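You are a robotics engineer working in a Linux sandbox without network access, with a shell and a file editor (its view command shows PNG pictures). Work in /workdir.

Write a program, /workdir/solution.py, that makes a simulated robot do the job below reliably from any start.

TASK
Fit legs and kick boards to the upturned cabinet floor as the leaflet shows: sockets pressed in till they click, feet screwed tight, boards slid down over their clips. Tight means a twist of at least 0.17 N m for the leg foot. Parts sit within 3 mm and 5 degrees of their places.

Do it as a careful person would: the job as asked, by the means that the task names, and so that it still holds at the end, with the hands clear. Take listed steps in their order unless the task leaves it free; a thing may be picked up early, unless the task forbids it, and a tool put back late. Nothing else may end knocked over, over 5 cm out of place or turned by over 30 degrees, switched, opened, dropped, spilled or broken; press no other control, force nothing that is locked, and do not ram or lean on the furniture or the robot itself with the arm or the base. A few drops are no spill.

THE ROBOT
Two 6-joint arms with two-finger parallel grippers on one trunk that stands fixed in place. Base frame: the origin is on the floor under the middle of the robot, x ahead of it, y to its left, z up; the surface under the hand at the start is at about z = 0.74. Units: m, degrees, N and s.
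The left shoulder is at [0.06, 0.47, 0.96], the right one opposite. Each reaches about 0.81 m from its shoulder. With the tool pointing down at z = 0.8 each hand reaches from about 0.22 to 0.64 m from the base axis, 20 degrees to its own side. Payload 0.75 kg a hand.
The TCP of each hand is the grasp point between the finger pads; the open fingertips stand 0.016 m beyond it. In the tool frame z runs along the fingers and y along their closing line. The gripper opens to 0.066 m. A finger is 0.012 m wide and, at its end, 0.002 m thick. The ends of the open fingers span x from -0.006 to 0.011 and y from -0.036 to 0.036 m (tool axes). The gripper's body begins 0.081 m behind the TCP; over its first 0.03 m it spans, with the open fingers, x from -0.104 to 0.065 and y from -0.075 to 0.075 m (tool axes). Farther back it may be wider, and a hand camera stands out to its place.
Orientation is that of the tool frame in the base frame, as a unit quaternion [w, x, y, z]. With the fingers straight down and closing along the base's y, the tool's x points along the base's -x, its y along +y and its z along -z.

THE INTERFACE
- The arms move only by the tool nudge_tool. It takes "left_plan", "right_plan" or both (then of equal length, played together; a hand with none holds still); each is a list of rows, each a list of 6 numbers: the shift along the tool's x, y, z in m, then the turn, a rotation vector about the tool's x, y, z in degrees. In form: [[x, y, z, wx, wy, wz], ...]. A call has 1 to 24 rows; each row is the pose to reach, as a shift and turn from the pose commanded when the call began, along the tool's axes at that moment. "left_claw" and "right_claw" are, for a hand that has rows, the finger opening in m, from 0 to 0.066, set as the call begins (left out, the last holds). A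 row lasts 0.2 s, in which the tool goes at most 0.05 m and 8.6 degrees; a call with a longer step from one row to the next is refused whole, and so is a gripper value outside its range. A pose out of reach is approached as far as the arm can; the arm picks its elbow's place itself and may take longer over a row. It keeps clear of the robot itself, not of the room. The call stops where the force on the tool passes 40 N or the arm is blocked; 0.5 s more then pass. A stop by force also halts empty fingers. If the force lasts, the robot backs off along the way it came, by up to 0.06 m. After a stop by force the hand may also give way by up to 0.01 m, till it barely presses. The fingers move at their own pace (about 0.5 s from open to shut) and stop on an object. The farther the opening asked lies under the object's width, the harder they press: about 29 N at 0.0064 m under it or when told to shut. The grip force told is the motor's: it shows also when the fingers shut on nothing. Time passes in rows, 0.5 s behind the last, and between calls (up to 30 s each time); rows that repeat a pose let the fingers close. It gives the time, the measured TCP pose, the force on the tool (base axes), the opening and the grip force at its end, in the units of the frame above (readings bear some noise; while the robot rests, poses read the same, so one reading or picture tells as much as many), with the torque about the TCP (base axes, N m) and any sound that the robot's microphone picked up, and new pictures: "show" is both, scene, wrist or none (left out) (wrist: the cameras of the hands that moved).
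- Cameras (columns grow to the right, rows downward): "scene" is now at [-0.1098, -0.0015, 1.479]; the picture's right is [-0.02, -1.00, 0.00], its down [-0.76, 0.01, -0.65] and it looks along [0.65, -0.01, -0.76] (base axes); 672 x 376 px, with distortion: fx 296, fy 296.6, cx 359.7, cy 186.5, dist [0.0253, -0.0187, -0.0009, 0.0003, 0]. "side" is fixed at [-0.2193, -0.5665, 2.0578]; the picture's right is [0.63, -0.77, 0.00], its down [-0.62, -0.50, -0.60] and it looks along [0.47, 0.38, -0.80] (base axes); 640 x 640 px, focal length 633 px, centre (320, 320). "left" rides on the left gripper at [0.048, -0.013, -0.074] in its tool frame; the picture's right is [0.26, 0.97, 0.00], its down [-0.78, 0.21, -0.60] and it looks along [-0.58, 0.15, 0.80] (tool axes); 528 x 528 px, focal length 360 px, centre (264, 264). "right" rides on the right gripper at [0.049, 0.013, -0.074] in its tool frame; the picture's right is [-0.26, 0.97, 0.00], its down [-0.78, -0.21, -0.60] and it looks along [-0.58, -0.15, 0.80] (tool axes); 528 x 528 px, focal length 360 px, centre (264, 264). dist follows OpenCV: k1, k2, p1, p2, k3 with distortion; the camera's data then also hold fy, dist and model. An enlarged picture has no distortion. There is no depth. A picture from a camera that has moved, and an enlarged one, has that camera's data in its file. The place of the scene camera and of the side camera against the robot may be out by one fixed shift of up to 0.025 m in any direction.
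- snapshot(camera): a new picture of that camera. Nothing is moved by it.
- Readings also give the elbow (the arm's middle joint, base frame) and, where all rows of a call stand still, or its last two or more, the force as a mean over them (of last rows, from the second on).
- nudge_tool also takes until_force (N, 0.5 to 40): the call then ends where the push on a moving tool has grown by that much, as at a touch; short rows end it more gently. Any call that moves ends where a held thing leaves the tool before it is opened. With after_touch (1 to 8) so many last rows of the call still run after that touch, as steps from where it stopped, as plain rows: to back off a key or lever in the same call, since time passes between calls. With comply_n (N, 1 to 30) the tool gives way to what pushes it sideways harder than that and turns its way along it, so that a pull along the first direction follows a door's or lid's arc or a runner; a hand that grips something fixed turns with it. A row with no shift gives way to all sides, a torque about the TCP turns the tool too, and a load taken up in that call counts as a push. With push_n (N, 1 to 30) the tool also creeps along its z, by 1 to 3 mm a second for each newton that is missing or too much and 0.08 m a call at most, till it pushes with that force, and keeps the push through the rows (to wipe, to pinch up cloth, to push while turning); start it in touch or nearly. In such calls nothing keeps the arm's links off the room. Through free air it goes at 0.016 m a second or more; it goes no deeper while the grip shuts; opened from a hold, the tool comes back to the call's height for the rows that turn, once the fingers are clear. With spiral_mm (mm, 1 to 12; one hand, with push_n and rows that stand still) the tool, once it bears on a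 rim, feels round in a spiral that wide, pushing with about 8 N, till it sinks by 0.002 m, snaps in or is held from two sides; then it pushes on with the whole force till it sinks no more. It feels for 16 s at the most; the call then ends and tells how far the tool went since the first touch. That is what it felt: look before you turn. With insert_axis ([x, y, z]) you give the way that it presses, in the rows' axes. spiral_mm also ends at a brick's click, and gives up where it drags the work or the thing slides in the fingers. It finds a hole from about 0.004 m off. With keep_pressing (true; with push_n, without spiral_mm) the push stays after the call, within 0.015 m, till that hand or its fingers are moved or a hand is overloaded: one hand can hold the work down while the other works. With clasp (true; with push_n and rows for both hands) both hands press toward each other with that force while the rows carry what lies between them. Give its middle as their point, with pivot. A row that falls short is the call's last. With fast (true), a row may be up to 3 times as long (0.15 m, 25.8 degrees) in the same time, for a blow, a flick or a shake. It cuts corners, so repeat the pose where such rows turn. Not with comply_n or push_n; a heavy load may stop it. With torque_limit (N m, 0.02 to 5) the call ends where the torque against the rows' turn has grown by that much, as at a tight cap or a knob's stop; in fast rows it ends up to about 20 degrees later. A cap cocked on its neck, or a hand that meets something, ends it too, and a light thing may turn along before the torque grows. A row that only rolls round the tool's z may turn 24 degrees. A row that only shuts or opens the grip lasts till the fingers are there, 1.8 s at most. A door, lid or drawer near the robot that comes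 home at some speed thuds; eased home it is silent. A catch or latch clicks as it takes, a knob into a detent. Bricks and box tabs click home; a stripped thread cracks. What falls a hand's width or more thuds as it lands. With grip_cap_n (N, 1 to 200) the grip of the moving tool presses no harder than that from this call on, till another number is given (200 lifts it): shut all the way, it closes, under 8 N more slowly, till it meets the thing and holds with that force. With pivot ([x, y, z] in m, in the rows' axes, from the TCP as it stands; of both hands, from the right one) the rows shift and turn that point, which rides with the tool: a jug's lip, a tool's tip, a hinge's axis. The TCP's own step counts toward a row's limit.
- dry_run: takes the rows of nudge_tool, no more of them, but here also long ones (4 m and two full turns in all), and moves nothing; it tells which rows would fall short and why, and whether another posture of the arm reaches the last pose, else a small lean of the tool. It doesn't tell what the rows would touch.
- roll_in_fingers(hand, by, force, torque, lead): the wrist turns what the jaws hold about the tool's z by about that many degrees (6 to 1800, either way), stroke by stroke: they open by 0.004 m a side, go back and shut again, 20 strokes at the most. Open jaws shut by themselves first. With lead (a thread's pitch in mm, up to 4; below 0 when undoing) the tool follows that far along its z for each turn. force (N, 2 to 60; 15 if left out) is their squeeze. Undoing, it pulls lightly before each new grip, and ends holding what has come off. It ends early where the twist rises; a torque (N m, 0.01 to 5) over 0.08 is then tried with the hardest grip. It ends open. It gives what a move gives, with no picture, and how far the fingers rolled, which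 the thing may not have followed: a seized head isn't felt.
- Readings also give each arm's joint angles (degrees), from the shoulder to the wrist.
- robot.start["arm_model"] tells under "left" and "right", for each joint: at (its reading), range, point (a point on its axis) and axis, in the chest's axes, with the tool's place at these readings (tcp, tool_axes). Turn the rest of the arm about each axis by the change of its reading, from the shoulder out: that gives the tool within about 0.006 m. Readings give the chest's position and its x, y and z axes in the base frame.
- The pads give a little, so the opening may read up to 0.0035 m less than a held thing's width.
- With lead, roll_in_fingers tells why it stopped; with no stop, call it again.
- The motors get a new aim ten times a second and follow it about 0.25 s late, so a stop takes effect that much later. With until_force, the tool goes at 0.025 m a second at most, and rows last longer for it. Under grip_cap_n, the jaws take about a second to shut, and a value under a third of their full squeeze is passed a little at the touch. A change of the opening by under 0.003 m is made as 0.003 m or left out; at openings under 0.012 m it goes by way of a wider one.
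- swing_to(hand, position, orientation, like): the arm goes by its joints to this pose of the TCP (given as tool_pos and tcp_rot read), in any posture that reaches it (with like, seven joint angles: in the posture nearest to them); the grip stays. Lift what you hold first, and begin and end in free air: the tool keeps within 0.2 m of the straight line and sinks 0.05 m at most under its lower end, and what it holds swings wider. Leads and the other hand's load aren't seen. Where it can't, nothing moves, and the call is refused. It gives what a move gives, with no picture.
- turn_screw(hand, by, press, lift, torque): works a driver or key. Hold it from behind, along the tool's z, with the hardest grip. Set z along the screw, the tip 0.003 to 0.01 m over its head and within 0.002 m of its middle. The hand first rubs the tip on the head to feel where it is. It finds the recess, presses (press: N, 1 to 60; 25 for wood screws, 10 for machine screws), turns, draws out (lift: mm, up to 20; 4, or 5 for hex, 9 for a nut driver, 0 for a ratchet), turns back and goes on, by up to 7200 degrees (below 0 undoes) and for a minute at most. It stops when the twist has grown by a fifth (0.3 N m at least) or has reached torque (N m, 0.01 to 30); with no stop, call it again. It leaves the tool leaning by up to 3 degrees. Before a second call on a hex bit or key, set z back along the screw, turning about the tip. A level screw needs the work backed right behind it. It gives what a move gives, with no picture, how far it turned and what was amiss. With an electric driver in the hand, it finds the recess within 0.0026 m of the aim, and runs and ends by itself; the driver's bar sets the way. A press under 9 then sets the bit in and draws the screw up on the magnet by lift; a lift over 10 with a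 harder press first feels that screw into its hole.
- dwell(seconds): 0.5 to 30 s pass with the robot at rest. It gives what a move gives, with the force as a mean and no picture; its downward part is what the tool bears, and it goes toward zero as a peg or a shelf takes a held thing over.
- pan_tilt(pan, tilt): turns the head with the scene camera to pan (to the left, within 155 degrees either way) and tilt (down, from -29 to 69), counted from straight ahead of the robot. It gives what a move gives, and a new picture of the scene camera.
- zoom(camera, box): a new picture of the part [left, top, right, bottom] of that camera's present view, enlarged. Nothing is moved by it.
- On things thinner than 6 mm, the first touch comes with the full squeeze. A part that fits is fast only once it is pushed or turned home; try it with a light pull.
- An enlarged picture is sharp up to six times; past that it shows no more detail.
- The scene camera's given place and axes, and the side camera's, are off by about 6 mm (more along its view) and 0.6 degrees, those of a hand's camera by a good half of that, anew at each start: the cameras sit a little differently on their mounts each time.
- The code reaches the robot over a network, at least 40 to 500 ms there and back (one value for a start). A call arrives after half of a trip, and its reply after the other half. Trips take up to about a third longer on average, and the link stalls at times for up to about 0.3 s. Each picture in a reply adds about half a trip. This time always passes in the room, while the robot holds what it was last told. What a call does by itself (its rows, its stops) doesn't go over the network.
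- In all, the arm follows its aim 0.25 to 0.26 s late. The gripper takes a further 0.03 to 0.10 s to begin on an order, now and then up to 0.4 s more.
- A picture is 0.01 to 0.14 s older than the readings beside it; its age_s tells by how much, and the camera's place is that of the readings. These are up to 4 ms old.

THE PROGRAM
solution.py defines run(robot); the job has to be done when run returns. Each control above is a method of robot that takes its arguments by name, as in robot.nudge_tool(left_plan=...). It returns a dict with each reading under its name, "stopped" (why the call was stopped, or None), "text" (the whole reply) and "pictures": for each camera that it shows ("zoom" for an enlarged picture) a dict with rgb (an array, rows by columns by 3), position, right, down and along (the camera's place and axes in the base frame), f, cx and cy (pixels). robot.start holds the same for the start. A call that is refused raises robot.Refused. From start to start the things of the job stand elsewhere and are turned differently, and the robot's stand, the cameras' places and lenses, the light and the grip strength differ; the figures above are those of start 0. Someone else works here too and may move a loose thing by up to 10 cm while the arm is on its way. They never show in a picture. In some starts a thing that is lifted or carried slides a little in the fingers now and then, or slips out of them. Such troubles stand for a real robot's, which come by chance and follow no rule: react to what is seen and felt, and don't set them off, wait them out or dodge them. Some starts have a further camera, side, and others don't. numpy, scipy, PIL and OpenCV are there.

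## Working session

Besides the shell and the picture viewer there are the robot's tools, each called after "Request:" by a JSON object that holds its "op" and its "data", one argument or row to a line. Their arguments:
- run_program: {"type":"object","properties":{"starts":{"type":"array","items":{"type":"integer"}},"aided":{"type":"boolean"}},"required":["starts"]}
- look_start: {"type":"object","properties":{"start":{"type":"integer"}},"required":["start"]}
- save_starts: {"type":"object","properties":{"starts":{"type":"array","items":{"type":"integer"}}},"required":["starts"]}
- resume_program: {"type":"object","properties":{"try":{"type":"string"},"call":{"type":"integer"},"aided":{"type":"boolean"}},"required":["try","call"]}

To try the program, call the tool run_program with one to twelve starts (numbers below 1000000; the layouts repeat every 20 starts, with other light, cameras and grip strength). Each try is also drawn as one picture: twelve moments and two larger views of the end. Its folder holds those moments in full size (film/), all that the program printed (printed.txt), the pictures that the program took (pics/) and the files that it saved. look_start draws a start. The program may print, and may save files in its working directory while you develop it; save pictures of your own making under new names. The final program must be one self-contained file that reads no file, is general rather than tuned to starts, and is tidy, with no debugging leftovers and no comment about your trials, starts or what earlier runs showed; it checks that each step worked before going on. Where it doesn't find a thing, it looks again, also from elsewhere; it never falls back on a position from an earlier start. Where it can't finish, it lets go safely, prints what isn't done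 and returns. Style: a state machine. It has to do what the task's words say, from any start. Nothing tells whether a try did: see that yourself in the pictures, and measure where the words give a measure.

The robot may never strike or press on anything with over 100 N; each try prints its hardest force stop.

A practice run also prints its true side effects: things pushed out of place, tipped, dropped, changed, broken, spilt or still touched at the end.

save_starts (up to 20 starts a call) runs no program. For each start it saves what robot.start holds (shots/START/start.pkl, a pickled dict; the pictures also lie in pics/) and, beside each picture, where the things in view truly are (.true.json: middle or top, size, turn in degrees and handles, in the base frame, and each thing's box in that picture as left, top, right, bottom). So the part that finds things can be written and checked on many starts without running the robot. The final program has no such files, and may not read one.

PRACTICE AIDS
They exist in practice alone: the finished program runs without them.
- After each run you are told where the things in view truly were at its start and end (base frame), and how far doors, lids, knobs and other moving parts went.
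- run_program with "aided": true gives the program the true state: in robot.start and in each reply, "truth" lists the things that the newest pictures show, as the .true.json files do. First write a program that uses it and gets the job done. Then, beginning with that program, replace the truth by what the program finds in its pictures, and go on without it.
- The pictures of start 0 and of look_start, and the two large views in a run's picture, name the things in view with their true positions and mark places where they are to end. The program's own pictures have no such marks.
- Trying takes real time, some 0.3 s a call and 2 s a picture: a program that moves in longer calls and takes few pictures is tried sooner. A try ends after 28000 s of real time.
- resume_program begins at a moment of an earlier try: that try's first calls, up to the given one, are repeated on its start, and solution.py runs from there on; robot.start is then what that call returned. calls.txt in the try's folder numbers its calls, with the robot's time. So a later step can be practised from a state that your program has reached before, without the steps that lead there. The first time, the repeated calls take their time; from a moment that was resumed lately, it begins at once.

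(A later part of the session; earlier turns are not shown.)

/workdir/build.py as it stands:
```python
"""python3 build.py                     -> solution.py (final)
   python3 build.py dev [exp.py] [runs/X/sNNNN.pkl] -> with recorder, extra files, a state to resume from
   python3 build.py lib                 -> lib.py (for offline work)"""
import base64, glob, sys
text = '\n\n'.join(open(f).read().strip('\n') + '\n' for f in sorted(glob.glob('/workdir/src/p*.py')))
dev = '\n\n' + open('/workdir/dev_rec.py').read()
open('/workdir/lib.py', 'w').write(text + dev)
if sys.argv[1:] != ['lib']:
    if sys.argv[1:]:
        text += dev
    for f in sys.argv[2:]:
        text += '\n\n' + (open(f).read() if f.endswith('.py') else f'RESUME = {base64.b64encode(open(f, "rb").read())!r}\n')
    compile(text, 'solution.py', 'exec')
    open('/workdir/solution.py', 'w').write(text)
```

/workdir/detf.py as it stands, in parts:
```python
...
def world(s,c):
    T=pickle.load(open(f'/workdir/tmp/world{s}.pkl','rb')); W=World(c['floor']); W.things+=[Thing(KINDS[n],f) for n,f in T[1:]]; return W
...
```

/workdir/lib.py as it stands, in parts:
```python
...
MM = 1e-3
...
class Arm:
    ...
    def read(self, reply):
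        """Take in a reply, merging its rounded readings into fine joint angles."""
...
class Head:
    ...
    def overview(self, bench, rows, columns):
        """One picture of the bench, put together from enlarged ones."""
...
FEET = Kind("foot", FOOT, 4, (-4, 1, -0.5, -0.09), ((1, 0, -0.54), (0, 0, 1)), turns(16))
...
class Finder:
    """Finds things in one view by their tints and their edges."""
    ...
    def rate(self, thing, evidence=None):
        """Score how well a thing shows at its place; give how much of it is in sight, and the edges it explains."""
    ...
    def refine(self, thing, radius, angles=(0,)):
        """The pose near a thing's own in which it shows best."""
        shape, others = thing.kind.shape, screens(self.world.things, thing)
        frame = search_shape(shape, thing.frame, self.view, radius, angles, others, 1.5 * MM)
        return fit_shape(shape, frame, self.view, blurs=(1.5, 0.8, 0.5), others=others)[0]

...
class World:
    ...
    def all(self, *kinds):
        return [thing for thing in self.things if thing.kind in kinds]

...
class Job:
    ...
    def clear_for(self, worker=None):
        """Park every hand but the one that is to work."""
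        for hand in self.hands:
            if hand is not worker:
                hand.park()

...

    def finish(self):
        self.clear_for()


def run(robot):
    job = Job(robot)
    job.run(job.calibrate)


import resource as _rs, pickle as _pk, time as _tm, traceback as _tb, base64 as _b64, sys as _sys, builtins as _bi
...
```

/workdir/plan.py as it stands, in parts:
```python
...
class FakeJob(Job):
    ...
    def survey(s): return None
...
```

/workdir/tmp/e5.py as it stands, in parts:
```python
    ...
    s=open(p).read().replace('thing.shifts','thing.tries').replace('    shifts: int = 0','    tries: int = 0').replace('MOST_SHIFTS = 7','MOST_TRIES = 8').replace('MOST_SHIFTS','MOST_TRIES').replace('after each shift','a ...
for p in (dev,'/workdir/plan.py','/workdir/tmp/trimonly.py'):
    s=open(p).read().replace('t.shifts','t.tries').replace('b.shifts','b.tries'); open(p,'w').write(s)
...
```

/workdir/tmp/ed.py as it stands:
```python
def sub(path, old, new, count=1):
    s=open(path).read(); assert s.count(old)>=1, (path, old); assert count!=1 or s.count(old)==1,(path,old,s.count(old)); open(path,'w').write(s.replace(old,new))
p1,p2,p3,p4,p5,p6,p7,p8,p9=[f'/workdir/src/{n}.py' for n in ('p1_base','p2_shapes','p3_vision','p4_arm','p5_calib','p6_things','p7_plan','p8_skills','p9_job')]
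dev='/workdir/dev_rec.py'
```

```bash
cd /workdir && cat tmp/feet.py; cat tmp/e18.py; cat plan.py
```

```text
import sys; sys.path.insert(0,'.')
from replay import *
import glob,os
for run in sorted(os.path.dirname(f)[5:] for f in glob.glob('runs/03[57]*/state.pkl')):
    job=state(run); w=job.world; P=pics(run); N=sorted(P); head=lambda n:json.load(open(P[n][:-3]+'json'))['position'][2]>1.4
    k=max(k for k in range(1,len(N)-1) if head(N[k]) and head(N[k+1]) and not head(N[k-1]))
    w.things=[t for t in w.things if t.kind not in PARTS]
    for s in SEATS: w.things.append(Thing(s.kind,w.home(s),s,fast=True))
    feed(job,run,N[k:k+2]); f=Finder(job.head.overview(w.bench,1,2),w); f.find_floor(); out=[]
    for t in w.all(FEET):
        t.frame=f.refine(t,4.6*MM); s=f.rate(t)[0]; out.append(f'{t.score:.2f}/{s:.1f}/{np.linalg.norm(t.frame[:3,3]-w.home(t.seat)[:3,3])*1e3:.1f}')
    print(run,*out)
exec(open('tmp/ed.py').read())
sub(p8,'''                fit = locate(shape, view, [guess], shifts, FREE, tries=2, blurs=FINE_BLURS)
                moved = pose_step(pose(-PAD) @ inverse(tool) @ fit[0] @ inverse(self.hold) @ pose(PAD))
                doubt = abs(moved) @ [4, 15, 3, 0.3, 0.15, 0.3 * (self.load.kind is not FEET)]
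                if fit[1] - doubt > merit:
                    merit, (found, share) = fit[1] - doubt, fit
''','''                fits = [locate(shape, view, [guess], shifts, FREE, tries=2, blurs=FINE_BLURS)]
                for fit in fits + [fit_shape(shape, guess, view, FREE, FINE_BLURS[1:])]:
                    moved = pose_step(pose(-PAD) @ inverse(tool) @ fit[0] @ inverse(self.hold) @ pose(PAD))
                    doubt = abs(moved) @ [4, 15, 3, 0.3, 0.15, 0.3 * (self.load.kind is not FEET)]
                    if fit[1] - doubt > merit:
                        merit, (found, share) = fit[1] - doubt, fit
''')
sub(p8,'''    def withdraw(self):
        """Get clear of whatever the hand is at. A foot on its thread is let go, and so is a load that does not come up."""
        with contextlib.suppress(Trouble):
            self.check_load()
''','''    def square(self):
        """Level a cocked board about its higher rail, lest it bind on a clip and take the leg up with it."""
        frame = self.frame
        roll = np.arcsin(frame[2, 0])
        if self.load.kind in BOARDS and frame[2, 2] > 0.85 and abs(roll) > 2 * DEG:
            pivot = max(apply(frame, np.outer(self.load.kind.rails, X) * MM), key=lambda point: point[2])
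            spins = [step_pose(np.r_[0, 0, 0, frame[:3, 1] * angle]) for angle in np.linspace(0, roll, 7)]
            self.send(self.glide([spun(frame, pivot, spin) for spin in spins]))

    def withdraw(self):
        """Get clear of whatever the hand is at. A foot on its thread is let go, and so is a load that does not come up."""
        if self.load:
            with contextlib.suppress(Trouble):
                self.feel_load()
''')
sub(p8,'''        try:
            self.lift()
        except Trouble:
            self.let_go()
''','''        try:
            self.square()
            self.lift()
        except Trouble:
            self.let_go()
''')
sub(p8,'''    def peck(self, entry):
        """Dip the nose into its guide; whether it went in. A socket's pegs are tight from the start."""
        hint, enough = np.array((1.0, 2.3) if self.load.kind is SOCKETS else (1.5, 4.5)) * MM
        self.send(self.stroke(entry, [8 * MM] * 2, 1) + self.stroke(entry, np.arange(7, -5, -1.5) * MM)
                  + self.stroke(entry, [-5.5 * MM] * 3, force=1.0))
''','''    def peck(self, entry, rise):
        """Dip the nose into its guide from this height or more; whether it went in. A socket's pegs are tight from the start."""
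        hint, enough = np.array((1.0, 2.3) if self.load.kind is SOCKETS else (1.5, 4.5)) * MM
        top = max(rise, -self.sunk(entry))
        self.send(self.stroke(entry, [rise] * 2, 1) * int(top == rise) + self.stroke(entry, np.arange(top / MM - 1, -4.9, -1.5) * MM)
                  + self.stroke(entry, [-5.5 * MM] * 3, force=1.0))
''')
sub(p8,'''        The aim is learnt in free air, unless the load is already in a guide.
        """
''','''        The aim is learnt in free air, unless the load is already in a guide. A board is then
        lifted but little, or its other rail may hang on the neck of its clip.
        """
        rise = (4 if guided and self.load.kind in BOARDS else 8) * MM
''')
sub(p8,'''            if self.peck(aim):
                return aim
            if guided:
''','''            entered = self.peck(aim, rise)
            if guided and self.hung(aim):
                return None
            if entered:
                return aim
            if guided:
''')
sub(p8,'''    def probe(self, entry, reach, guided=False):
''','''    def hung(self, frame):
        """Whether the load's middle has stayed behind its nose on the way down through this pose."""
        return (self.frame - frame)[2, :3] @ (self.load.kind.shape.middle - self.nose) > 4 * MM

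    def probe(self, entry, reach, guided=False):
''')
sub(p8,'''        for number, (self.nose, mouth) in enumerate(order):
            stage = pose(mouth - self.tip(rolled)) @ rolled
''','''        felt = np.zeros(3)
        for number, (self.nose, mouth) in enumerate(order):
            stage = pose(mouth + felt - self.tip(rolled)) @ rolled
''')
sub(p8,'''            if found is None:
                return None
        return pose(self.tip(found)''','''            if found is None:
                return None
            felt = self.tip(found) - mouth
        return pose(self.tip(found)''')
sub(p8,'''                return found
            self.send(self.stroke(entry, np.linspace(-self.sunk(entry), 10 * MM, 6), 1)
''','''                return found
            self.square()
            self.send(self.stroke(entry, np.linspace(-self.sunk(entry), 10 * MM, 6), 1)
''')
"""offline kinematic run of the whole Job with perfect perception"""
from det import *
import lib, traceback
class Fake:
    start=pickle.load(open('/workdir/shots/0/start.pkl','rb'))
    class Refused(Exception): pass
LOG=[]
class FakeHand(Hand):
    pad=0; rows=0; calls=0; rise=0
    def send(s,aims,claw=None,**k):
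        rows=s.rows_to(aims,3 if k.get('fast') else 1); FakeHand.rows+=len(rows); FakeHand.calls+=1+len(rows)//24
        s.aim=aims[-1]; q=s.aim-s.lead(s.aim,s.sense); s.joints=s.aim-s.lead(q,s.sense)
        if claw is not None: s.opening=max(min(claw,OPEN),s.pad)
    def follow(s,path,claw=None):
        if len(path)>8 and s.travelling:
            c=np.array([s.joints,*path]); p=np.linspace(c[:-1],c[1:],6).reshape(-1,6); r=s.room(p).min()
            if r<2*MM: LOG.append(f'[room {r*1e3:.0f}]')
        Hand.follow(s,path,claw)
    travelling=False
    def travel(s,*a):
        s.travelling=True
        try: Hand.travel(s,*a)
        finally: s.travelling=False
    def swing(s,j): s.aim=j+s.lead(j,0); s.joints=j; s.sense=np.zeros(6)
    def sight(s,t): pass
    def take(s,p):
        s.pad=p.width-.6*MM; Hand.take(s,p); s.pad=0
    def measure_load(s): s.load.frame=s.tool@s.hold
    def reseat(s,p): LOG.append(f'reseat-{p.thing.kind.name[:2]}{p.arm.side[0]}{tilt_of(p.thing.frame@p.approach):.0f}c{p.cost:.1f}w{p.width*1e3:.0f}o{p.opening*1e3:.0f}'); Hand.reseat(s,p)
    def check_load(s): pass
    def measure_guide(s,g,m): return np.eye(4)
    def clicked(s): return True
    def yield_to(s,*a,**k): return 0
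    def set_down(s,f): LOG.append('down'); Hand.set_down(s,f)
    def gauge(s,t,*a):
        h=s.world.home(t.seat)
        if t.kind is FEET: t.frame=raised(h,max(t.frame[2,3]-h[2,3]-s.rise,0)); s.rise=0
        elif s.tamped: t.frame=h
        s.tamped=False
        return t.frame[2,3]-h[2,3]
    tamped=False
    def tamp(s,t,tool): LOG.append(f'tamp{s.side[0]}{tilt_of(tool):.0f}'); s.tamped=True; Hand.tamp(s,t,tool)
    def turn_wheel(s,tools,sq):
        Hand.turn_wheel(s,tools,sq); s.rise+=len(tools)*5/360*PITCH; return .4 if sq>10 else .1
    def screw(s,f,sw): LOG.append(f'sw{s.side[0]}{len(sw)*5}/{tilt_of(sw[0]):.0f}'); Hand.screw(s,f,sw)
class FakeJob(Job):
    def check(s):
        s.fumbles=0
        for b in s.world.all(*BOARDS,TRIMS):
            if b.seat and b.fast and b.tries<1+(b.kind is TRIMS): b.askew=True
        s.clear_for(); return s.choose if s.setbacks<8 else None
    def survey(s): return None
    def fetch(s):
        p=s.pick; n=SEATS.index(s.routes.seat)
        if p.cost>4 or n>15 or s.routes.world is not s.world: LOG.append(f'{p.thing.kind.name[:2]}{n}{p.arm.side[0]}{tilt_of(p.thing.frame@p.approach):.0f}c{p.cost:.0f}')
        else: LOG.append(p.arm.side[0])
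        return Job.fetch(s)
def said(*a):
    LOG.append('<<'+str(a[0])+'>>')
    if sys.exc_info()[1] is not None and not isinstance(sys.exc_info()[1],Trouble): LOG.append(traceback.format_exc())
lib.print=said; lib.by_bore=lambda f,*a:f
def make(s):
    V,c=L(s); W=world(s,c); j=FakeJob(Fake); j.hands=[FakeHand(Fake,d['side']) for d in c['arms']]; j.world=W
    for h,d in zip(j.hands,c['arms']): h.__dict__.update(d); h.world=W; h.swing(h.rest); h.parked=True
    return j
if __name__=='__main__':
    for s in map(int,sys.argv[1:]):
        LOG.clear(); FakeHand.rows=FakeHand.calls=0; t0=time.time(); j=make(s); j.run(j.choose)
        import resource; print(s,f'{time.time()-t0:.0f}s mem={resource.getrusage(0).ru_maxrss>>10} n={j.fetches} rows={FakeHand.rows} calls={FakeHand.calls}',' '.join(LOG),flush=True)
```

```bash
cd /workdir && sed -n 295,368p src/p8*
```

```text
        if self.load.kind in BOARDS and frame[2, 2] > 0.85 and abs(roll) > 2 * DEG:
            pivot = max(apply(frame, np.outer(self.load.kind.rails, X) * MM), key=lambda point: point[2])
            spins = [step_pose(np.r_[0, 0, 0, frame[:3, 1] * angle]) for angle in np.linspace(0, roll, 7)]
            self.send(self.glide([spun(frame, pivot, spin) for spin in spins]))

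    def withdraw(self):
        """Get clear of whatever the hand is at. A foot on its thread is let go, and so is a load that does not come up."""
        if self.load:
            with contextlib.suppress(Trouble):
                self.feel_load()
        if not self.load:
            self.send([self.aim] * 4, self.opening + 8 * MM, grip_cap_n=200)
            return self.lift()
        if self.load.kind is FEET and any(post.distance(self.frame[None, :3, 3])[0] < -7 * MM for post in self.world.all(POSTS)):
            return self.let_go()
        try:
            self.square()
            self.lift()
        except Trouble:
            self.let_go()

    # Fitting

    def viewpoint(self, entry, guide, mouth):
        """A posture near the entry in which the hand's camera sees most of a guide's mouth past the load."""
        if self.load.kind in BOARDS:
            moves = np.array(list(itertools.product(range(-100, 101, 25), (-20, -40, -60, -90, 30), (16, 30, 75)))) * MM
            moves = moves @ entry[:3, :3].T
        else:
            moves = np.array(list(itertools.product(*[(0, -20, 20, -45, 45)] * 2, (16, 30)))) * MM
        tools = np.array([pose(move) @ entry for move in moves]) @ inverse(self.hold)
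        joints = self.solve(tools)
        room = self.room(np.nan_to_num(joints))
        merits = -4 * np.linalg.norm(moves, axis=1) - 5 * (room < 3 * MM) - np.maximum(0.6 - room / (20 * MM), 0)
        merits[np.isnan(joints[:, 0])] = -np.inf
        for k in np.flatnonzero(merits > merits.max() - 1):
            view = self.view_from(tools[k], self.opening)
            points = apply(guide.frame, guide.kind.shape.outline(apply(inverse(guide.frame), view.eye[None])[0])[1])
            points = points[np.linalg.norm(points - mouth, axis=1) < (0.025 if guide.kind is CLIPS else 0.045)]
            others = [(self.load.kind.shape, tools[k] @ self.hold, MM)]
            others += screens(self.world.all(FEET, POSTS), guide) * (guide.kind is CLIPS)
            merits[k] += view.clear(points, others).sum() / max(1, len(points))
        return joints[merits.argmax()]

    def measure_guide(self, guide, mouth):
        """How a guide is moved from where it should stand; a hidden clip is taken to be where its post holds it."""
        view = self.look(mouth + CORNERS * 0.035 - 0.01 * UP)
        shape, others = guide.kind.shape, screens(self.world.things, guide)
        frames = turned(shape, guide.frame, (-3, 0, 3) if guide.kind is CLIPS else (0,))
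        frame, share = locate(shape, view, frames, disc(5 * MM, 1.2 * MM), FREE if guide.kind is POSTS else UPRIGHT,
                              others, blurs=FINE_BLURS[1:])
        if share < 0.25 and guide.kind is not CLIPS:
            raise Trouble(f"the {guide.kind.name} was not made out past the {self.load.kind.name}")
        return np.eye(4) if share < 0.25 else frame @ inverse(guide.frame)

    def survey_seat(self, seat):
        """Measure the load and its guides; give the load's pose at the entry that suits them best, and their mouths."""
        start = raised(self.world.home(seat), seat.depth)
        rates, errors, mouths = [], [], []
        for guide in self.world.guides(seat):
            mouth = self.world.mouth(seat, guide)
            self.travel(self.viewpoint(start, guide, mouth))
            view = self.measure_load()
            if seat.kind is POSTS and by_bore(self.frame, view)[2, 2] < 0:
                self.relabel(flipped(POST, (1, 0, 0)))
                raise Trouble("the post is held upside down")
            moved = self.measure_guide(guide, mouth)
            mouths.append((mouth, apply(moved, mouth[None])[0]))
            firm = guide.frame[None, :2, 1] if guide.kind in BOARDS else np.eye(2)
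            rates += [*firm @ np.c_[np.eye(2), np.cross(UP, mouth - start[:3, 3])[:2]], [0, 0, 0.02]]
            errors += [*firm @ (mouths[-1][1] - mouth)[:2], 0.02 * heading(moved)]
        if not mouths:
            raise Trouble(f"there is nothing to hold the {seat.kind.name}")
        x, y, angle = np.linalg.lstsq(rates, errors)[0]
```

```bash
cd /workdir && sed -n 1,330p src/p6*
```

```text
# ---------------------------------------------------------------- things

def resting(shape, down):
    """A shape's pose when it lies at the origin on the face that looks this way."""
    planes = ConvexHull(shape.corners).equations
    plane = planes[(planes[:, :3] @ down).argmax()]
    frame = pose(rotation=Rotation.align_vectors(-UP, plane[:3])[0].as_matrix())
    return shift(*-(frame[:2, :3] @ shape.middle), -plane[3]) @ frame


@dataclass(eq=False)
class Kind:
    """A sort of thing: its tint is a span of brightness and one of warmth, both against the bench's."""
    name: str
    shape: Shape
    count: int
    tint: tuple
    downs: tuple = ()
    twins: tuple = (np.eye(4),)
    metal: bool = False
    rails: tuple = ()

    def __post_init__(self):
        shape = self.shape
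        self.rests = [resting(shape, down) for down in ((0, 0, -1), *self.downs)]
        points = np.random.default_rng(0).uniform(shape.low, shape.high, (3000, 3))
        self.filling = points[shape.distance(points) < -0.8 * MM][:90]
        self.plain = self.filling[(abs(self.filling[:, :1] / MM - self.rails) > 19).all(1)]
        self.skin = shape.points[::max(1, len(shape.points) // 200)]
        self.hull = ConvexHull(shape.corners).equations

    def span(self, rest):
        """The turn in degrees after which a part that rests in this way looks the same again."""
        return 360 / len([twin for twin in self.twins if np.allclose(twin[:3, :3] @ rest[2, :3], rest[2, :3])])

    def upright(self, frame):
        return any((frame @ twin)[2, 2] > 0.95 for twin in self.twins)

    def alike(self, frame, other, distance, degrees):
        """Whether two poses are within this distance and turn, for all that the part's symmetry shows."""
        apart = np.linalg.norm((frame - other)[:3] @ np.r_[self.shape.middle, 1])
        turned_by = max(((frame @ twin)[:3, :3] * other[:3, :3]).sum() for twin in self.twins)
        return apart < distance and turned_by > 1 + 2 * np.cos(degrees * DEG)

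    def marks(self, frame):
        """Points of a thing in this pose that show its tint; bright metal shows it on top only."""
        points = apply(frame, self.plain)
        if self.metal:
            rates = self.hull[:, :3] @ frame[2, :3]
            roof = self.hull[rates > 0.01]
            points[:, 2] -= ((self.plain @ roof[:, :3].T + roof[:, 3]) / rates[rates > 0.01]).max(1)
        return points


def turns(count):
    return tuple(turn("z", 360 * k / count) for k in range(count))


def flipped(shape, axis):
    return pose(UP * shape.high[2]) @ step_pose(np.r_[0, 0, 0, np.pi * unit(np.array(axis, float))])


def by_bore(frame, view, others=()):
    """A post's pose, turned end for end unless its bore shows where the pose has it."""
    eye = apply(inverse(frame), view.eye[None])[0]
    top = eye[2] > POST.middle[2]
    end = POST.high[2] * top * UP
    rim, bore = (apply(frame, end + radius * MM * SPOKES) for radius in (13, 9.6))
    seen = view.clear(rim, others) & view.clear(bore, others)
    if unit(eye - end)[2] * (1 if top else -1) < 0.25 or seen.sum() < 8:
        return frame
    outer, inner = (view.sample(view.shades, view.pixels(ring[seen])).mean(1) for ring in (rim, bore))
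    return frame if (np.median(abs(outer - inner)) > 0.15) == top else frame @ flipped(POST, (1, 0, 0))


WOOD, WALNUT = (-0.6, 0.7, 0.09, 0.5), (-1.7, -0.3, 0.1, 0.52)
BOARD_DOWNS = (0, -1, 0), (0, 1, 0), (0, 0, 1)
SOCKETS = Kind("socket", SOCKET, 4, (-4, -0.65, -0.5, -0.02), ((1, 0, 0.26), (0, 0, 1)), turns(4))
POSTS = Kind("post", POST, 4, (-1.5, -0.2, -0.45, -0.08), ((1, 0, 0), (0, 0, 1)), turns(4))
CLIPS = Kind("clip", CLIP, 4, (-1.6, 0.5, 0.55, 3), ((0, 1, 0), (-1, 0, 0)), (np.eye(4), flipped(CLIP, (1, 0, 0))))
FEET = Kind("foot", FOOT, 4, (-4, 1, -0.5, -0.09), ((1, 0, -0.54), (0, 0, 1)), turns(16))
LONG_BOARDS = Kind("long board", LONG_BOARD, 1, WALNUT, BOARD_DOWNS, rails=LONG_RAILS)
SHORT_BOARDS = Kind("short board", SHORT_BOARD, 1, WALNUT, BOARD_DOWNS, rails=SHORT_RAILS)
TRIMS = Kind("corner trim", TRIM, 1, (-0.8, 0.3, -0.45, -0.11), ((-1, 0, 0), (1, 0, 0), (1, 1, 0)),
             (np.eye(4), flipped(TRIM, (1, 1, 0))), metal=True)
STRIPS = Kind("strip", STRIP, 1, WOOD, (), turns(2))
RACKS = Kind("rack", RACK, 1, WOOD, (), turns(2))
PANELS = Kind("floor", PANEL, 1, WOOD)
CARDS = Kind("leaflet", CARD, 1, WOOD)
BOARDS = LONG_BOARDS, SHORT_BOARDS
PARTS = *BOARDS, POSTS, FEET, SOCKETS, CLIPS, TRIMS
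POCKET = 8 * MM
MOST_TRIES = 8
BENCH = np.array([[-0.232, -0.67], [0.42, 0.67]])


@dataclass(eq=False)
class Thing:
    """A thing on the bench.

    One that has a seat is fast once it is found pressed or screwed home. Its misfit is the share
    of the tolerance by which it stands off, and it is askew if it is to be shifted within its play.
    The twist is its turn in the seat as a hand's camera saw it.
    """
    kind: Kind
    frame: np.ndarray
    seat: object = None
    score: float = 1.0
    faint: bool = False
    fast: bool = False
    askew: bool = False
    misfit: float = 0.0
    twist: float = 0.0
    tries: int = 0
    origin: np.ndarray = None

    @property
    def middle(self):
        return apply(self.frame, self.kind.shape.middle[None])[0]

    @property
    def corners(self):
        return apply(self.frame, self.kind.shape.corners)

    def loosen(self):
        self.seat, self.fast, self.askew, self.misfit, self.origin = None, False, False, 0.0, self.frame

    def distance(self, points):
        return self.kind.shape.distance(apply(inverse(self.frame), points))

    def covers(self, points, margin=0.0):
        """Whether points lie over this thing's base."""
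        local, shape = apply(inverse(self.frame), points)[..., :2], self.kind.shape
        return ((local > shape.low[:2] - margin) & (local < shape.high[:2] + margin)).all(-1)


def screens(things, around=None, margin=1.5 * MM):
    """These things as what may hide another; with a thing given, only its neighbours."""
    return [(thing.kind.shape, thing.frame, margin) for thing in things if around is None or thing is not around
            and np.linalg.norm(thing.middle - around.middle) < thing.kind.shape.radius + around.kind.shape.radius + 0.1]


class Finder:
    """Finds things in one view by their tints and their edges."""

    def __init__(self, view, world):
        self.view, self.world, self.tints = view, world, {}
        self.shrink = max(1, round(1.2 * MM * view.focal / (view.eye[2] - BENCH_Z)))
        ticks = [np.arange(*span, 4 * MM) for span in world.bench.T]
        self.grid = np.stack(np.meshgrid(*ticks, [BENCH_Z]), -1).reshape(-1, 3)
        self.grid = self.grid[view.shows(view.pixels(self.grid))]
        small = cv2.resize(view.shades, None, fx=1 / self.shrink, fy=1 / self.shrink, interpolation=cv2.INTER_AREA)
        pixels = (np.moveaxis(np.indices(small.shape[:2])[::-1], 0, -1) + 0.5) * self.shrink - 0.5
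        ground = view.on_level(pixels, BENCH_Z)[..., :2]
        self.unseen = ((ground < world.bench[0]) | (ground > world.bench[1])).any(-1).astype(np.uint8)
        self.unseen[[0, -1]] = self.unseen[:, [0, -1]] = 1
        for hulls, frame, margin in view.screens:
            self.paint(self.unseen, hulls, frame, 2 * margin)
        small = small - self.bench_shade(small)
        self.brightness, self.warmth = small.mean(2), small[..., 0] - small[..., 2]

    def bench_shade(self, small):
        """The bench's own colour at each pixel, as a smooth surface."""
        y, x = np.indices(small.shape[:2]) / max(small.shape) - 0.5
        terms = np.dstack([x ** i * y ** j for i in range(4) for j in range(4 - i)]).astype(np.float32)
        bare = self.grid[self.sample(self.hidden(self.world.things), self.grid) == 0][::5]
        if len(bare) < 100:
            return np.median(small, (0, 1))
        known, shades = self.sample(terms, bare), self.sample(small, bare)
        level = np.median(shades, 0)
        misses = shades - level
        for width in (0.3, 0.15, 0.1, 0.07):
            weighted = known.T * np.exp(-(misses.mean(1) / width) ** 2 - (misses.std(1) / 0.04) ** 2)
            factors = np.linalg.solve(weighted @ known + 0.02 * np.eye(known.shape[1]), weighted @ (shades - level))
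            misses = shades - level - known @ factors
        return level + terms @ factors

    def pixels(self, points):
        return (self.view.pixels(points) + 0.5) / self.shrink - 0.5

    def sample(self, image, points):
        x, y = np.moveaxis(np.clip(self.pixels(points).round(), 0, np.array(image.shape[1::-1]) - 1).astype(int), -1, 0)
        return image[y, x]

    def paint(self, mask, hulls, frame, margin):
        for cloud in hulls.clouds:
            cloud = apply(frame, cloud)
            depth = ((cloud - self.view.eye) @ self.view.frame[:3, 2]).clip(0.02)
            outline = cv2.convexHull(self.pixels(cloud).clip(-5000, 5000).round().astype(np.int32))
            cv2.fillConvexPoly(mask, outline, 1)
            cv2.polylines(mask, [outline], True, 1, 1 + int(2 * margin * self.view.focal / depth.mean() / self.shrink))

    def hidden(self, things):
        """The pixels that are off the bench, or taken up by the hand or by these things."""
        mask = self.unseen.copy()
        for thing in things:
            self.paint(mask, thing.kind.shape, thing.frame, 1.5 * MM)
        return mask

    def tinted(self, tint):
        """For each pixel, from 1 where it has this tint to -1."""
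        if tint not in self.tints:
            margins = [(self.brightness - tint[0]) / 0.1, (tint[1] - self.brightness) / 0.1,
                       (self.warmth - tint[2]) / 0.04, (tint[3] - self.warmth) / 0.04]
            self.tints[tint] = np.clip(np.minimum.reduce(margins), -1, 1)
        return self.tints[tint]

    def evidence(self, kind, upright, but=None):
        """The kind's tint; where a known thing shows, nothing counts against it, nor for it if they look alike.

        The leaflet has all tints, and only an upright part stands out against it.
        """
        things = self.world.all(CARDS, *PARTS) if kind in PARTS else self.world.things
        things = [thing for thing in things if thing is not but]
        alike = [thing for thing in things if max(thing.kind.tint[2], kind.tint[2]) < min(thing.kind.tint[3], kind.tint[3])
                 or thing.kind is CARDS and not upright]
        tint = self.tinted(kind.tint)
        return np.where(self.hidden(things), 0.7 * np.maximum(tint, 0) * (1 - self.hidden(alike)), tint)

    def guesses(self, kind, rest, evidence, count):
        """The likeliest rough poses of a kind that rests in this way."""
        shape = kind.shape
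        places = self.grid + UP * self.world.support(kind, self.grid)[:, None]
        near = cv2.dilate(cv2.blur(evidence, (3, 3)), np.ones((17, 17), np.uint8))
        places = places[self.sample(near, places + UP * kind.marks(rest)[:, 2].mean()) > 0.3]
        places = places[~self.world.behind_card(places, -10 * MM)]
        reach = np.linalg.norm(apply(rest, shape.corners)[:, :2], axis=1).max()
        span = kind.span(rest)
        angles = np.linspace(0, span, round(span * DEG * reach / (6 * MM)), endpoint=False)
        cells = np.unique((places[:, :2] // 0.12) @ [1, 100], return_inverse=True)[1]
        fills, groups = [], []
        for k, angle in enumerate(angles):
            points = kind.marks(turn("z", angle) @ rest)
            fill = self.sample(evidence, places[:, None] + points[:10]).mean(1)
            fill[fill > -0.1] = self.sample(evidence, places[fill > -0.1, None] + points[10:]).mean(1)
            fills.append(fill)
            groups += [(fill[cells == cell].max(), k, cell) for cell in np.unique(cells[fill > 0.1])]
        rows = []
        for best, k, cell in sorted(groups)[-200:]:
            chosen = (cells == cell) & (fills[k] > max(0.1, best - 0.45))
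            centre = places[chosen].mean(0)
            guess = Thing(kind, pose(centre) @ turn("z", angles[k]) @ rest)
            others = screens(self.world.all(*PARTS), guess)
            edges = edge_scores(self.view, shape, guess.frame, places[chosen] - centre, 3 * MM, others)
            rows += list(np.c_[edges * (1 + fills[k][chosen]), np.full(len(edges), angles[k]), places[chosen]])
        rows = np.reshape(rows, (-1, 5))
        while count and len(rows):
            _, angle, *place = rows[rows[:, 0].argmax()]
            yield pose(place) @ turn("z", angle) @ rest, 2 * MM / reach / DEG
            alike = abs((rows[:, 1] - angle + span / 2) % span - span / 2) < 50
            rows, count = rows[~alike | (np.linalg.norm(rows[:, 2:] - place, axis=1) > 0.016)], count - 1

    def rate(self, thing, evidence=None):
        """Score how well a thing shows at its place; give how much of it is in sight, and the edges it explains."""
        shape, others = thing.kind.shape, screens(self.world.things, thing)
        trace = Trace(self.view, shape, thing.frame, 1.5 * MM, others)
        thing.score = 0.0
        if len(trace.index) < 12:
            return 0.0, 0.0
        weights, trust = trace.pull(thing.frame, 0.5 * MM)[1], trace.trust
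        evidence = self.evidence(thing.kind, thing.kind.upright(thing.frame), thing) if evidence is None else evidence
        votes = self.sample(evidence, thing.kind.marks(thing.frame))
        tint = np.clip(0.4 + votes.sum() / (abs(votes).sum() + 12), 0, 1)
        thing.score = tint * np.average(weights, weights=trust) * min(1.0, 0.5 + trace.sight)
        return trace.sight, (tint * weights - 0.3) @ trust * shape.spacing

    def refine(self, thing, radius, angles=(0,)):
        """The pose near a thing's own in which it shows best."""
        shape, others = thing.kind.shape, screens(self.world.things, thing)
        frame = search_shape(shape, thing.frame, self.view, radius, angles, others, 1.5 * MM)
        return fit_shape(shape, frame, self.view, blurs=(1.5, 0.8, 0.5), others=others)[0]

    def candidates(self, kind, lying):
        evidence = {upright: self.evidence(kind, upright).astype(np.float32) for upright in (True, False)}
        count = 4 + self.world.missing(kind) * (4 if kind in (CLIPS, TRIMS) else 1)
        upright = [kind.rests[0]] + [shift(z=POCKET) @ kind.rests[0]] * (kind in BOARDS)
        guesses = [guess for rest in upright + kind.rests[1:] * lying
                   for guess in self.guesses(kind, rest, evidence[kind.upright(rest)], count)]
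        found = []
        for frame, angle in guesses + [(frame, 1) for frame in self.world.niches(kind)]:
            thing = Thing(kind, frame)
            thing.frame = self.refine(thing, 6.1 * MM, (-angle, 0, angle))
            found.append((self.rate(thing, evidence[kind.upright(frame)])[1] * (1.15 if frame[2, 2] > 0.9 else 1), thing))
        if lying and self.world.failures and guesses and max(found, key=lambda one: one[0])[1].score < 0.7:
            propped = self.propped(kind, [frame for frame, _ in guesses], evidence[False])
            found += [(0.92 * self.rate(thing, evidence[False])[1], thing) for thing in propped]
        return found

    def propped(self, kind, frames, evidence):
        """Parts at any slant, bred from these poses over a few generations to suit the picture."""
        shape, world, view = kind.shape, self.world, self.view
        for spread, coarse, kept in ((40, 4, 24), (20, 3, 16), (10, 2.2, 10), (5, 1.5, 6)):
            rated, shifts = [], disc(5 * coarse * MM, coarse * MM)
            for number, frame in zip(range(30 * kept), itertools.cycle(frames)):
                guess, spin = Thing(kind, frame), world.random.normal(0, spread * DEG * world.random.random(), 3)
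                guess.frame = spun(frame, guess.middle, step_pose(np.r_[0, 0, 0, spin * (number >= len(frames))]))
                fills = self.sample(evidence, shifts[:, None] + apply(guess.frame, kind.plain)).mean(1)
                scores = edge_scores(view, shape, guess.frame, shifts, coarse * MM) * (1 + fills) ** 2
                area = cv2.contourArea(cv2.convexHull(view.pixels(guess.corners).astype(np.float32)))
                rated.append((scores.max() * area ** 0.5, pose(shifts[scores.argmax()]) @ guess.frame))
            best = []
            for _, frame in sorted(rated, key=lambda one: -one[0]):
                if len(best) < kept and not any(kind.alike(frame, other, 3 * coarse * MM, 0.7 * spread) for other in best):
                    best.append(frame)
            frames = [landed for frame in best for landed in world.landings(kind, frame, view.eye)[:2]] or best
        centre, shifts = kind.filling.mean(0), disc(shape.radius / 4 + 5 * MM, 1.5 * MM)
        for frame, flip in itertools.product(best, (np.eye(4), *(turn(axis, 180) for axis in "xyz"))):
            others = screens(world.all(*PARTS), Thing(kind, frame))
            frame = frame @ spun(np.eye(4), centre, flip)
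            frame = locate(shape, view, [frame], shifts, FREE, others, blurs=(2, 1.5, 1, 0.7))[0]
            things = [Thing(kind, fit_shape(shape, landed, view, (0, 1, 3, 4, 5), (1.5, 0.8, 0.5), others)[0])
                      for landed in world.landings(kind, frame, view.eye)]
            yield from filter(world.steady, things)

    def add(self, kinds, least, lying=False):
        """Put the best suited things of these kinds into the world, up to their numbers."""
        found = [one for kind in kinds if self.world.missing(kind) for one in self.candidates(kind, lying)]
        for _, thing in sorted(found, key=lambda one: -one[0]):
            if self.world.missing(thing.kind) and not self.world.overlaps(thing):
                self.rate(thing)
                if thing.score > least + 0.2 * self.world.refuted(thing):
                    thing.faint = thing.kind in PARTS and thing.score < 0.5
                    self.world.things.append(thing)

    def review(self):
        """Drop the loose things that no longer show where they were; whether there were any."""
        gone = []
        for thing in self.world.loose(*PARTS, STRIPS, RACKS):
            frame, before = thing.frame, thing.score
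            thing.frame = self.refine(thing, 4.6 * MM)
```

```bash
cd /workdir && sed -n 330,580p src/p6*
```

```text
            thing.frame = self.refine(thing, 4.6 * MM)
            if self.rate(thing)[0] > 0.35 and thing.score < min(0.3, 0.5 * before):
                gone.append(thing)
            thing.frame, thing.score = frame, max(thing.score, 0.8 * before)
        self.world.things = [thing for thing in self.world.things if thing not in gone]
        return bool(gone)

    def judge(self, thing):
        """Measure a fitted board or trim, less strictly after each try; a board may turn out to be beside its seat.

        The trim is too slender to show its turn from afar.
        """
        seat, home, middle = thing.seat, self.world.home(thing.seat), pose(thing.kind.shape.middle)
        if thing.kind is TRIMS:
            thing.frame = locate(TRIM, self.view, turned(TRIM, home, [thing.twist / DEG]), disc(5 * MM, 0.6 * MM), (0, 1),
                                 screens(self.world.things, thing, 0), 6, blurs=(1, 0.6, 0.4, 0.3))[0]
        else:
            thing.frame = self.refine(thing, 0.04)
        x, y, *_, angle = pose_step(inverse(home @ middle) @ thing.frame @ middle)
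        thing.misfit = max(np.hypot(x, y) / (3 * MM), abs(angle) / (5 * DEG))
        allowed = np.interp(thing.tries, (1, MOST_TRIES), (0.62 if thing.kind is TRIMS else 0.76, 0.9))
        cramped = bool(self.world.empty(STEPS[-1])) and seat.away * x < 0.8 * MM
        thing.askew = thing.tries < MOST_TRIES and (cramped or thing.misfit > allowed)
        if thing.kind in BOARDS and thing.misfit > 2:
            thing.loosen()

    def add_card(self):
        shifts = disc(0.16, 3 * MM)
        shifts = shifts[abs(shifts[:, 0]) < 0.05]
        frames = [self.world.floor @ shift(0.265, 0, BENCH_Z - FLOOR_Z) @ turn("z", angle) @ turn("y", 25)
                  for angle in range(-15, 16)]
        scores = np.array([edge_scores(self.view, CARD, frame, shifts, 3 * MM) for frame in frames])
        which, where = np.unravel_index(scores.argmax(), scores.shape)
        self.world.things.append(Thing(CARDS, pose(shifts[where]) @ frames[which]))

    def complete(self):
        """Look for all that is missing: first for what shows clearly, then for the rest."""
        if self.world.missing(CARDS):
            self.add_card()
        self.add((STRIPS,), 0.06)
        self.add(BOARDS, 0.35, lying=True)
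        self.add((RACKS,), 0.15)
        for least, lying in ((0.58, False), (0.45, True), (0.33, True)):
            self.add(PARTS, least, lying)
        self.add((STRIPS, RACKS), 0.15)

    def find_floor(self):
        """Follow the cabinet floor, which is loose, to where it now lies."""
        world = self.world
        others = screens(world.things, world.panel)
        for radius, angles, step in ((0.012, range(-2, 3), 1.2 * MM), (0.12, range(-30, 31), 3 * MM)):
            frame = search_shape(PANEL, world.floor, self.view, radius, angles, others, step)
            frame, share = fit_shape(PANEL, frame, self.view, blurs=(3, 1.5, 0.8, 0.5, 0.3), others=others)
            if share > 0.5:
                return world.move_floor(frame)
        raise Trouble("the cabinet floor was not made out")


@dataclass(eq=False)
class Seat:
    """A part's place in the floor's frame, what guides it, how deep it goes, and how far short it is let go.

    For a board, away is the sense along its length that leads from the corner.
    """
    kind: Kind
    frame: np.ndarray
    guides: tuple
    depth: float
    short: float = 0.0
    away: int = 0

    def aside(self, lengthwise, outward):
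        """A board's shift by so many millimetres away from the corner and from the legs."""
        return shift(self.away * lengthwise * MM, -abs(self.away) * outward * MM)

    @property
    def ease(self):
        """The shift within its play that leaves room between the trim and the boards' ends."""
        return shift(-0.5 * MM, -0.5 * MM) if self.kind is TRIMS else self.aside(1.6, 0.3)


def on_leg(kind, leg, guide, bottom, depth, angle=0, short=0):
    return Seat(kind, pose(LEGS[leg] + bottom * MM * UP) @ turn("z", angle), (guide,), depth * MM, short * MM)


# The leaflet's steps. Legs are numbered front left, front right, back right, back left.
STEPS = (
    [on_leg(SOCKETS, leg, PANELS, -11, 11) for leg in (3, 2, 0, 1)],
    [on_leg(POSTS, leg, SOCKETS, 5, 24) for leg in (3, 2, 0, 1)],
    [on_leg(CLIPS, leg, POSTS, 29, 56, 180) for leg in (0, 1)],
    [on_leg(CLIPS, 2, POSTS, 29, 56, -90), on_leg(CLIPS, 1, POSTS, 43, 42, -90)],
    [on_leg(FEET, leg, POSTS, 63.7, 21.2, short=12) for leg in (3, 2, 0, 1)],
    [Seat(LONG_BOARDS, shift(-100.8 * MM, 15 * MM) @ turn("z", -90), (CLIPS,), 43 * MM, away=-1)],
    [Seat(SHORT_BOARDS, shift(7.5 * MM, -120.8 * MM), (CLIPS,), 57 * MM, away=1)],
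    [Seat(TRIMS, shift(-108.8 * MM, -128.8 * MM), BOARDS, 90 * MM, 16.5 * MM)])
SEATS = [seat for step in STEPS for seat in step]


class World:
    """What is known to be on the bench, and what went wrong so far."""

    def __init__(self, floor):
        self.panel = Thing(PANELS, floor)
        self.things, self.bench = [self.panel], BENCH + floor[:2, 3]
        self.failures, self.phantoms, self.random = [], [], np.random.default_rng(0)

    @property
    def floor(self):
        return self.panel.frame

    def home(self, seat):
        return self.floor @ seat.frame

    def berth(self, seat):
        """Where a part stands when it is let go in a seat."""
        return raised(self.home(seat), seat.short)

    def guides(self, seat):
        """The things along which a part slides into a seat, the lowest first."""
        near = self.touching(Thing(seat.kind, self.home(seat)))
        return sorted((thing for thing in near if thing.kind in seat.guides and (thing.seat or thing.kind is PANELS)),
                      key=lambda thing: round(thing.frame[2, 3], 3))

    def mouth(self, seat, guide):
        """The point at which a part enters a guide."""
        points, top = apply(self.home(seat), seat.kind.shape.points), guide.corners[:, 2].max()
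        near = points[guide.distance(points) < 3 * MM]
        return np.r_[(near.min(0) + near.max(0))[:2] / 2, top]

    def all(self, *kinds):
        return [thing for thing in self.things if thing.kind in kinds]

    def loose(self, *kinds):
        return [thing for thing in self.all(*kinds) if not thing.seat]

    def unfinished(self):
        return [thing for thing in self.things if thing.seat and (thing.askew or not thing.fast)]

    def missing(self, kind):
        return kind.count - len(self.all(kind))

    def empty(self, seats):
        filled = [thing.seat for thing in self.things]
        return [seat for seat in seats if seat not in filled]

    def open_seats(self):
        """The seats still to be filled in the first step that is not done."""
        return next(filter(None, map(self.empty, STEPS)), [])

    def niches(self, kind):
        """Poses inside other things in which one of this kind may stand."""
        if kind is RACKS:
            return [raised(board.frame @ shift(x * MM, y * MM), BENCH_Z - board.frame[2, 3]) for board in self.loose(*BOARDS)
                    if board.kind.upright(board.frame) for x in range(-30, 31, 10) for y in (-46, 30)]
        return [frame for seat in self.open_seats() if seat.kind is kind for frame in (self.home(seat), self.berth(seat))]

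    def adopt(self):
        """Count the loose parts that stand in an open seat as put there."""
        for thing, seat in itertools.product(self.loose(*PARTS), self.open_seats()):
            if thing.kind is seat.kind and not thing.seat and self.empty([seat]):
                for frame, twin in itertools.product((self.home(seat), self.berth(seat)), thing.kind.twins):
                    if (np.array(gap(thing.frame @ twin, frame)) < (4 * MM, 12 * DEG)).all():
                        thing.seat, thing.frame = seat, frame

    def touching(self, thing):
        points = apply(thing.frame, thing.kind.shape.points)
        return [other for other in self.things if other is not thing and other.distance(points).min() < 3 * MM]

    def dismiss(self, thing):
        self.things.remove(thing)
        self.phantoms.append(thing)

    def refuted(self, thing):
        """How often a closer look found no such thing at this place."""
        return sum(other.kind is thing.kind and np.linalg.norm(other.middle - thing.middle) < 0.012 for other in self.phantoms)

    def mishaps(self, arm, tools):
        """The extra cost of tool poses that are like those in which something went wrong."""
        costs = np.zeros(len(tools))
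        for failed in (tool for other, tool in self.failures if other is arm):
            near = np.linalg.norm(tools[:, :2, 3] - failed[:2, 3], axis=1) < 0.035
            costs += 2.0 * near * ((tools[:, :3, :3] * failed[:3, :3]).sum((1, 2)) > 2.9)
        return costs

    def move_floor(self, frame):
        for thing in self.things:
            if thing is not self.panel and (thing.seat or self.on_floor(thing)):
                thing.frame = frame @ inverse(self.floor) @ thing.frame
        self.panel.frame = frame

    def brink(self, points):
        """How near points are to the bench's edge: 0 at a hand's width from it, and 1 on it."""
        inside = np.minimum(points[..., :2] - self.bench[0], self.bench[1] - points[..., :2]).min(-1)
        return np.maximum(1 - inside / 0.1, 0) ** 2

    def on_floor(self, thing):
        return self.panel.covers(thing.middle[None])[0]

    def support(self, kind, points):
        """How far above the bench a thing of this kind stands at these points."""
        heights = np.zeros(len(points))
        for holder, kinds, height in ((PANELS, PARTS, FLOOR_Z - BENCH_Z), (STRIPS, (FEET,), POCKET)):
            for thing in self.all(holder) if kind in kinds else ():
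                heights[thing.covers(points)] = height
        return heights

    def gaps(self, thing, points):
        """How far a thing's points are from the bench and from its neighbours."""
        return np.minimum.reduce([points[..., 2] - BENCH_Z] + [shape.distance(apply(inverse(frame), points))
                                                               for shape, frame, _ in screens(self.things, thing)])

    def landings(self, kind, frame, eye):
        """The poses along the line of sight in which a part at this slant bears on the bench or on a thing."""
        thing = Thing(kind, frame)
        ray = (thing.middle - eye) / (thing.middle - eye)[2]
        rises = BENCH_Z - thing.corners[:, 2].min() + np.arange(0, 0.12, 2 * MM)
        free = self.gaps(thing, apply(frame, kind.skin) + rises[:, None, None] * ray).min(1) > -2 * MM
        return [pose(rise * ray) @ frame for rise in rises[free & ~np.r_[False, free[:-1]]]]

    def steady(self, thing):
        """Whether a thing's middle lies between the points at which it bears."""
        points = apply(thing.frame, thing.kind.shape.points)
        bearing = points[self.gaps(thing, points) < 7 * MM] - thing.middle
        return (bearing @ SPOKES.T).max(0, initial=-1).min() > -5 * MM

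    def behind_card(self, points, margin):
        local = apply(inverse(self.all(CARDS)[0].frame), points)
        return (local[:, 0] > margin) & (abs(local[:, 1]) < CARD.high[1])

    def overlaps(self, thing):
        if thing.kind in PARTS and self.behind_card(thing.corners, 3 * MM).any():
            return True
        points = apply(thing.frame, thing.kind.filling)
        rivals = self.all(*PARTS) if thing.kind in PARTS else self.things
        return any((other.distance(points) < (-MM if other.seat else 3 * MM)).mean() > (0.5 if other.seat else 0.08)
                   for other in rivals if other is not thing)

    def without(self, things):
        world = copy.copy(self)
        world.things = [thing for thing in self.things if thing not in things]
        return world

    def foreseen(self, kind):
        """This world with all that is fitted before the last part of a kind, and that part's seat."""
        seat = [seat for seat in SEATS if seat.kind is kind][-1]
        later = self.without(())
        later.things += [Thing(other.kind, self.home(other), other) for other in self.empty(SEATS[:SEATS.index(seat)])]
        return later, seat
```

```bash
cd /workdir && cat > tmp/e19.py <<'EOF'
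exec(open('tmp/ed.py').read())
sub(p9,'''    def finish(self):
        self.clear_for()
''','''    def finish(self):
        """Park the hands, and see that the legs still stand."""
        self.clear_for()
        finder = Finder(self.head.overview(self.world.bench, 1, 2), self.world)
        for foot in self.world.all(FEET):
            foot.frame = finder.refine(foot, 4.6 * MM)
            finder.rate(foot)
            foot.fast = foot.fast and foot.score > 0.25
''')
EOF
python3 tmp/e19.py && python3 - <<'EOF'
s=open('/workdir/plan.py').read()
if 'def finish' not in s:
    s=s.replace("    def survey(s): return None\n","    def survey(s): return None\n    def finish(s): s.clear_for()\n")
    open('/workdir/plan.py','w').write(s)
EOF
python3 build.py lib && cat par.sh && time ./par.sh plan.py 14 3 2>&1 | cut -c1-330
```

```text
#!/bin/bash
# par.sh script.py args... : runs the script on two halves of the args
export OMP_NUM_THREADS=1 OPENBLAS_NUM_THREADS=1
s=$1; shift; a=(); b=(); i=0
for x in "$@"; do if (( i % 2 )); then b+=($x); else a+=($x); fi; i=$((i+1)); done
python3 $s "${a[@]}" > tmp/o1 2>&1 & python3 $s "${b[@]}" > tmp/o2 2>&1; wait; cat tmp/o1 tmp/o2
14 172s mem=243 n=28 rows=6619 calls=572 r l down r l l down r r l down r l l down r l l down r l down r l down r r swr105/40 r swr335/0 r swr335/0 r swr335/0 lo16r0c0 reseat-lor0c1.0w16o24 sh17r40c4 down [room 0] sh17l0c0 down sh17r25c0 reseat-shr0c1.0w16o24 co18r15c0 tampr0 reseat-cor5c10.0w21o29 <<All parts are fitted.>>
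3 150s mem=240 n=27 rows=7018 calls=600 r l down r l down r l down r r r l l down r l down r l down r l down r cl11l50c6 down r r swr80/50 r swr135/25 r swr155/20 r swr335/0 lo16r0c0 reseat-lor0c1.0w16o24 sh17r5c0 reseat-shr0c1.0w16o24 co18r35c1 tampr0 reseat-cor5c9.9w21o29 <<All parts are fitted.>>
real	2m52.463s
user	5m2.721s
sys	0m17.417s
```

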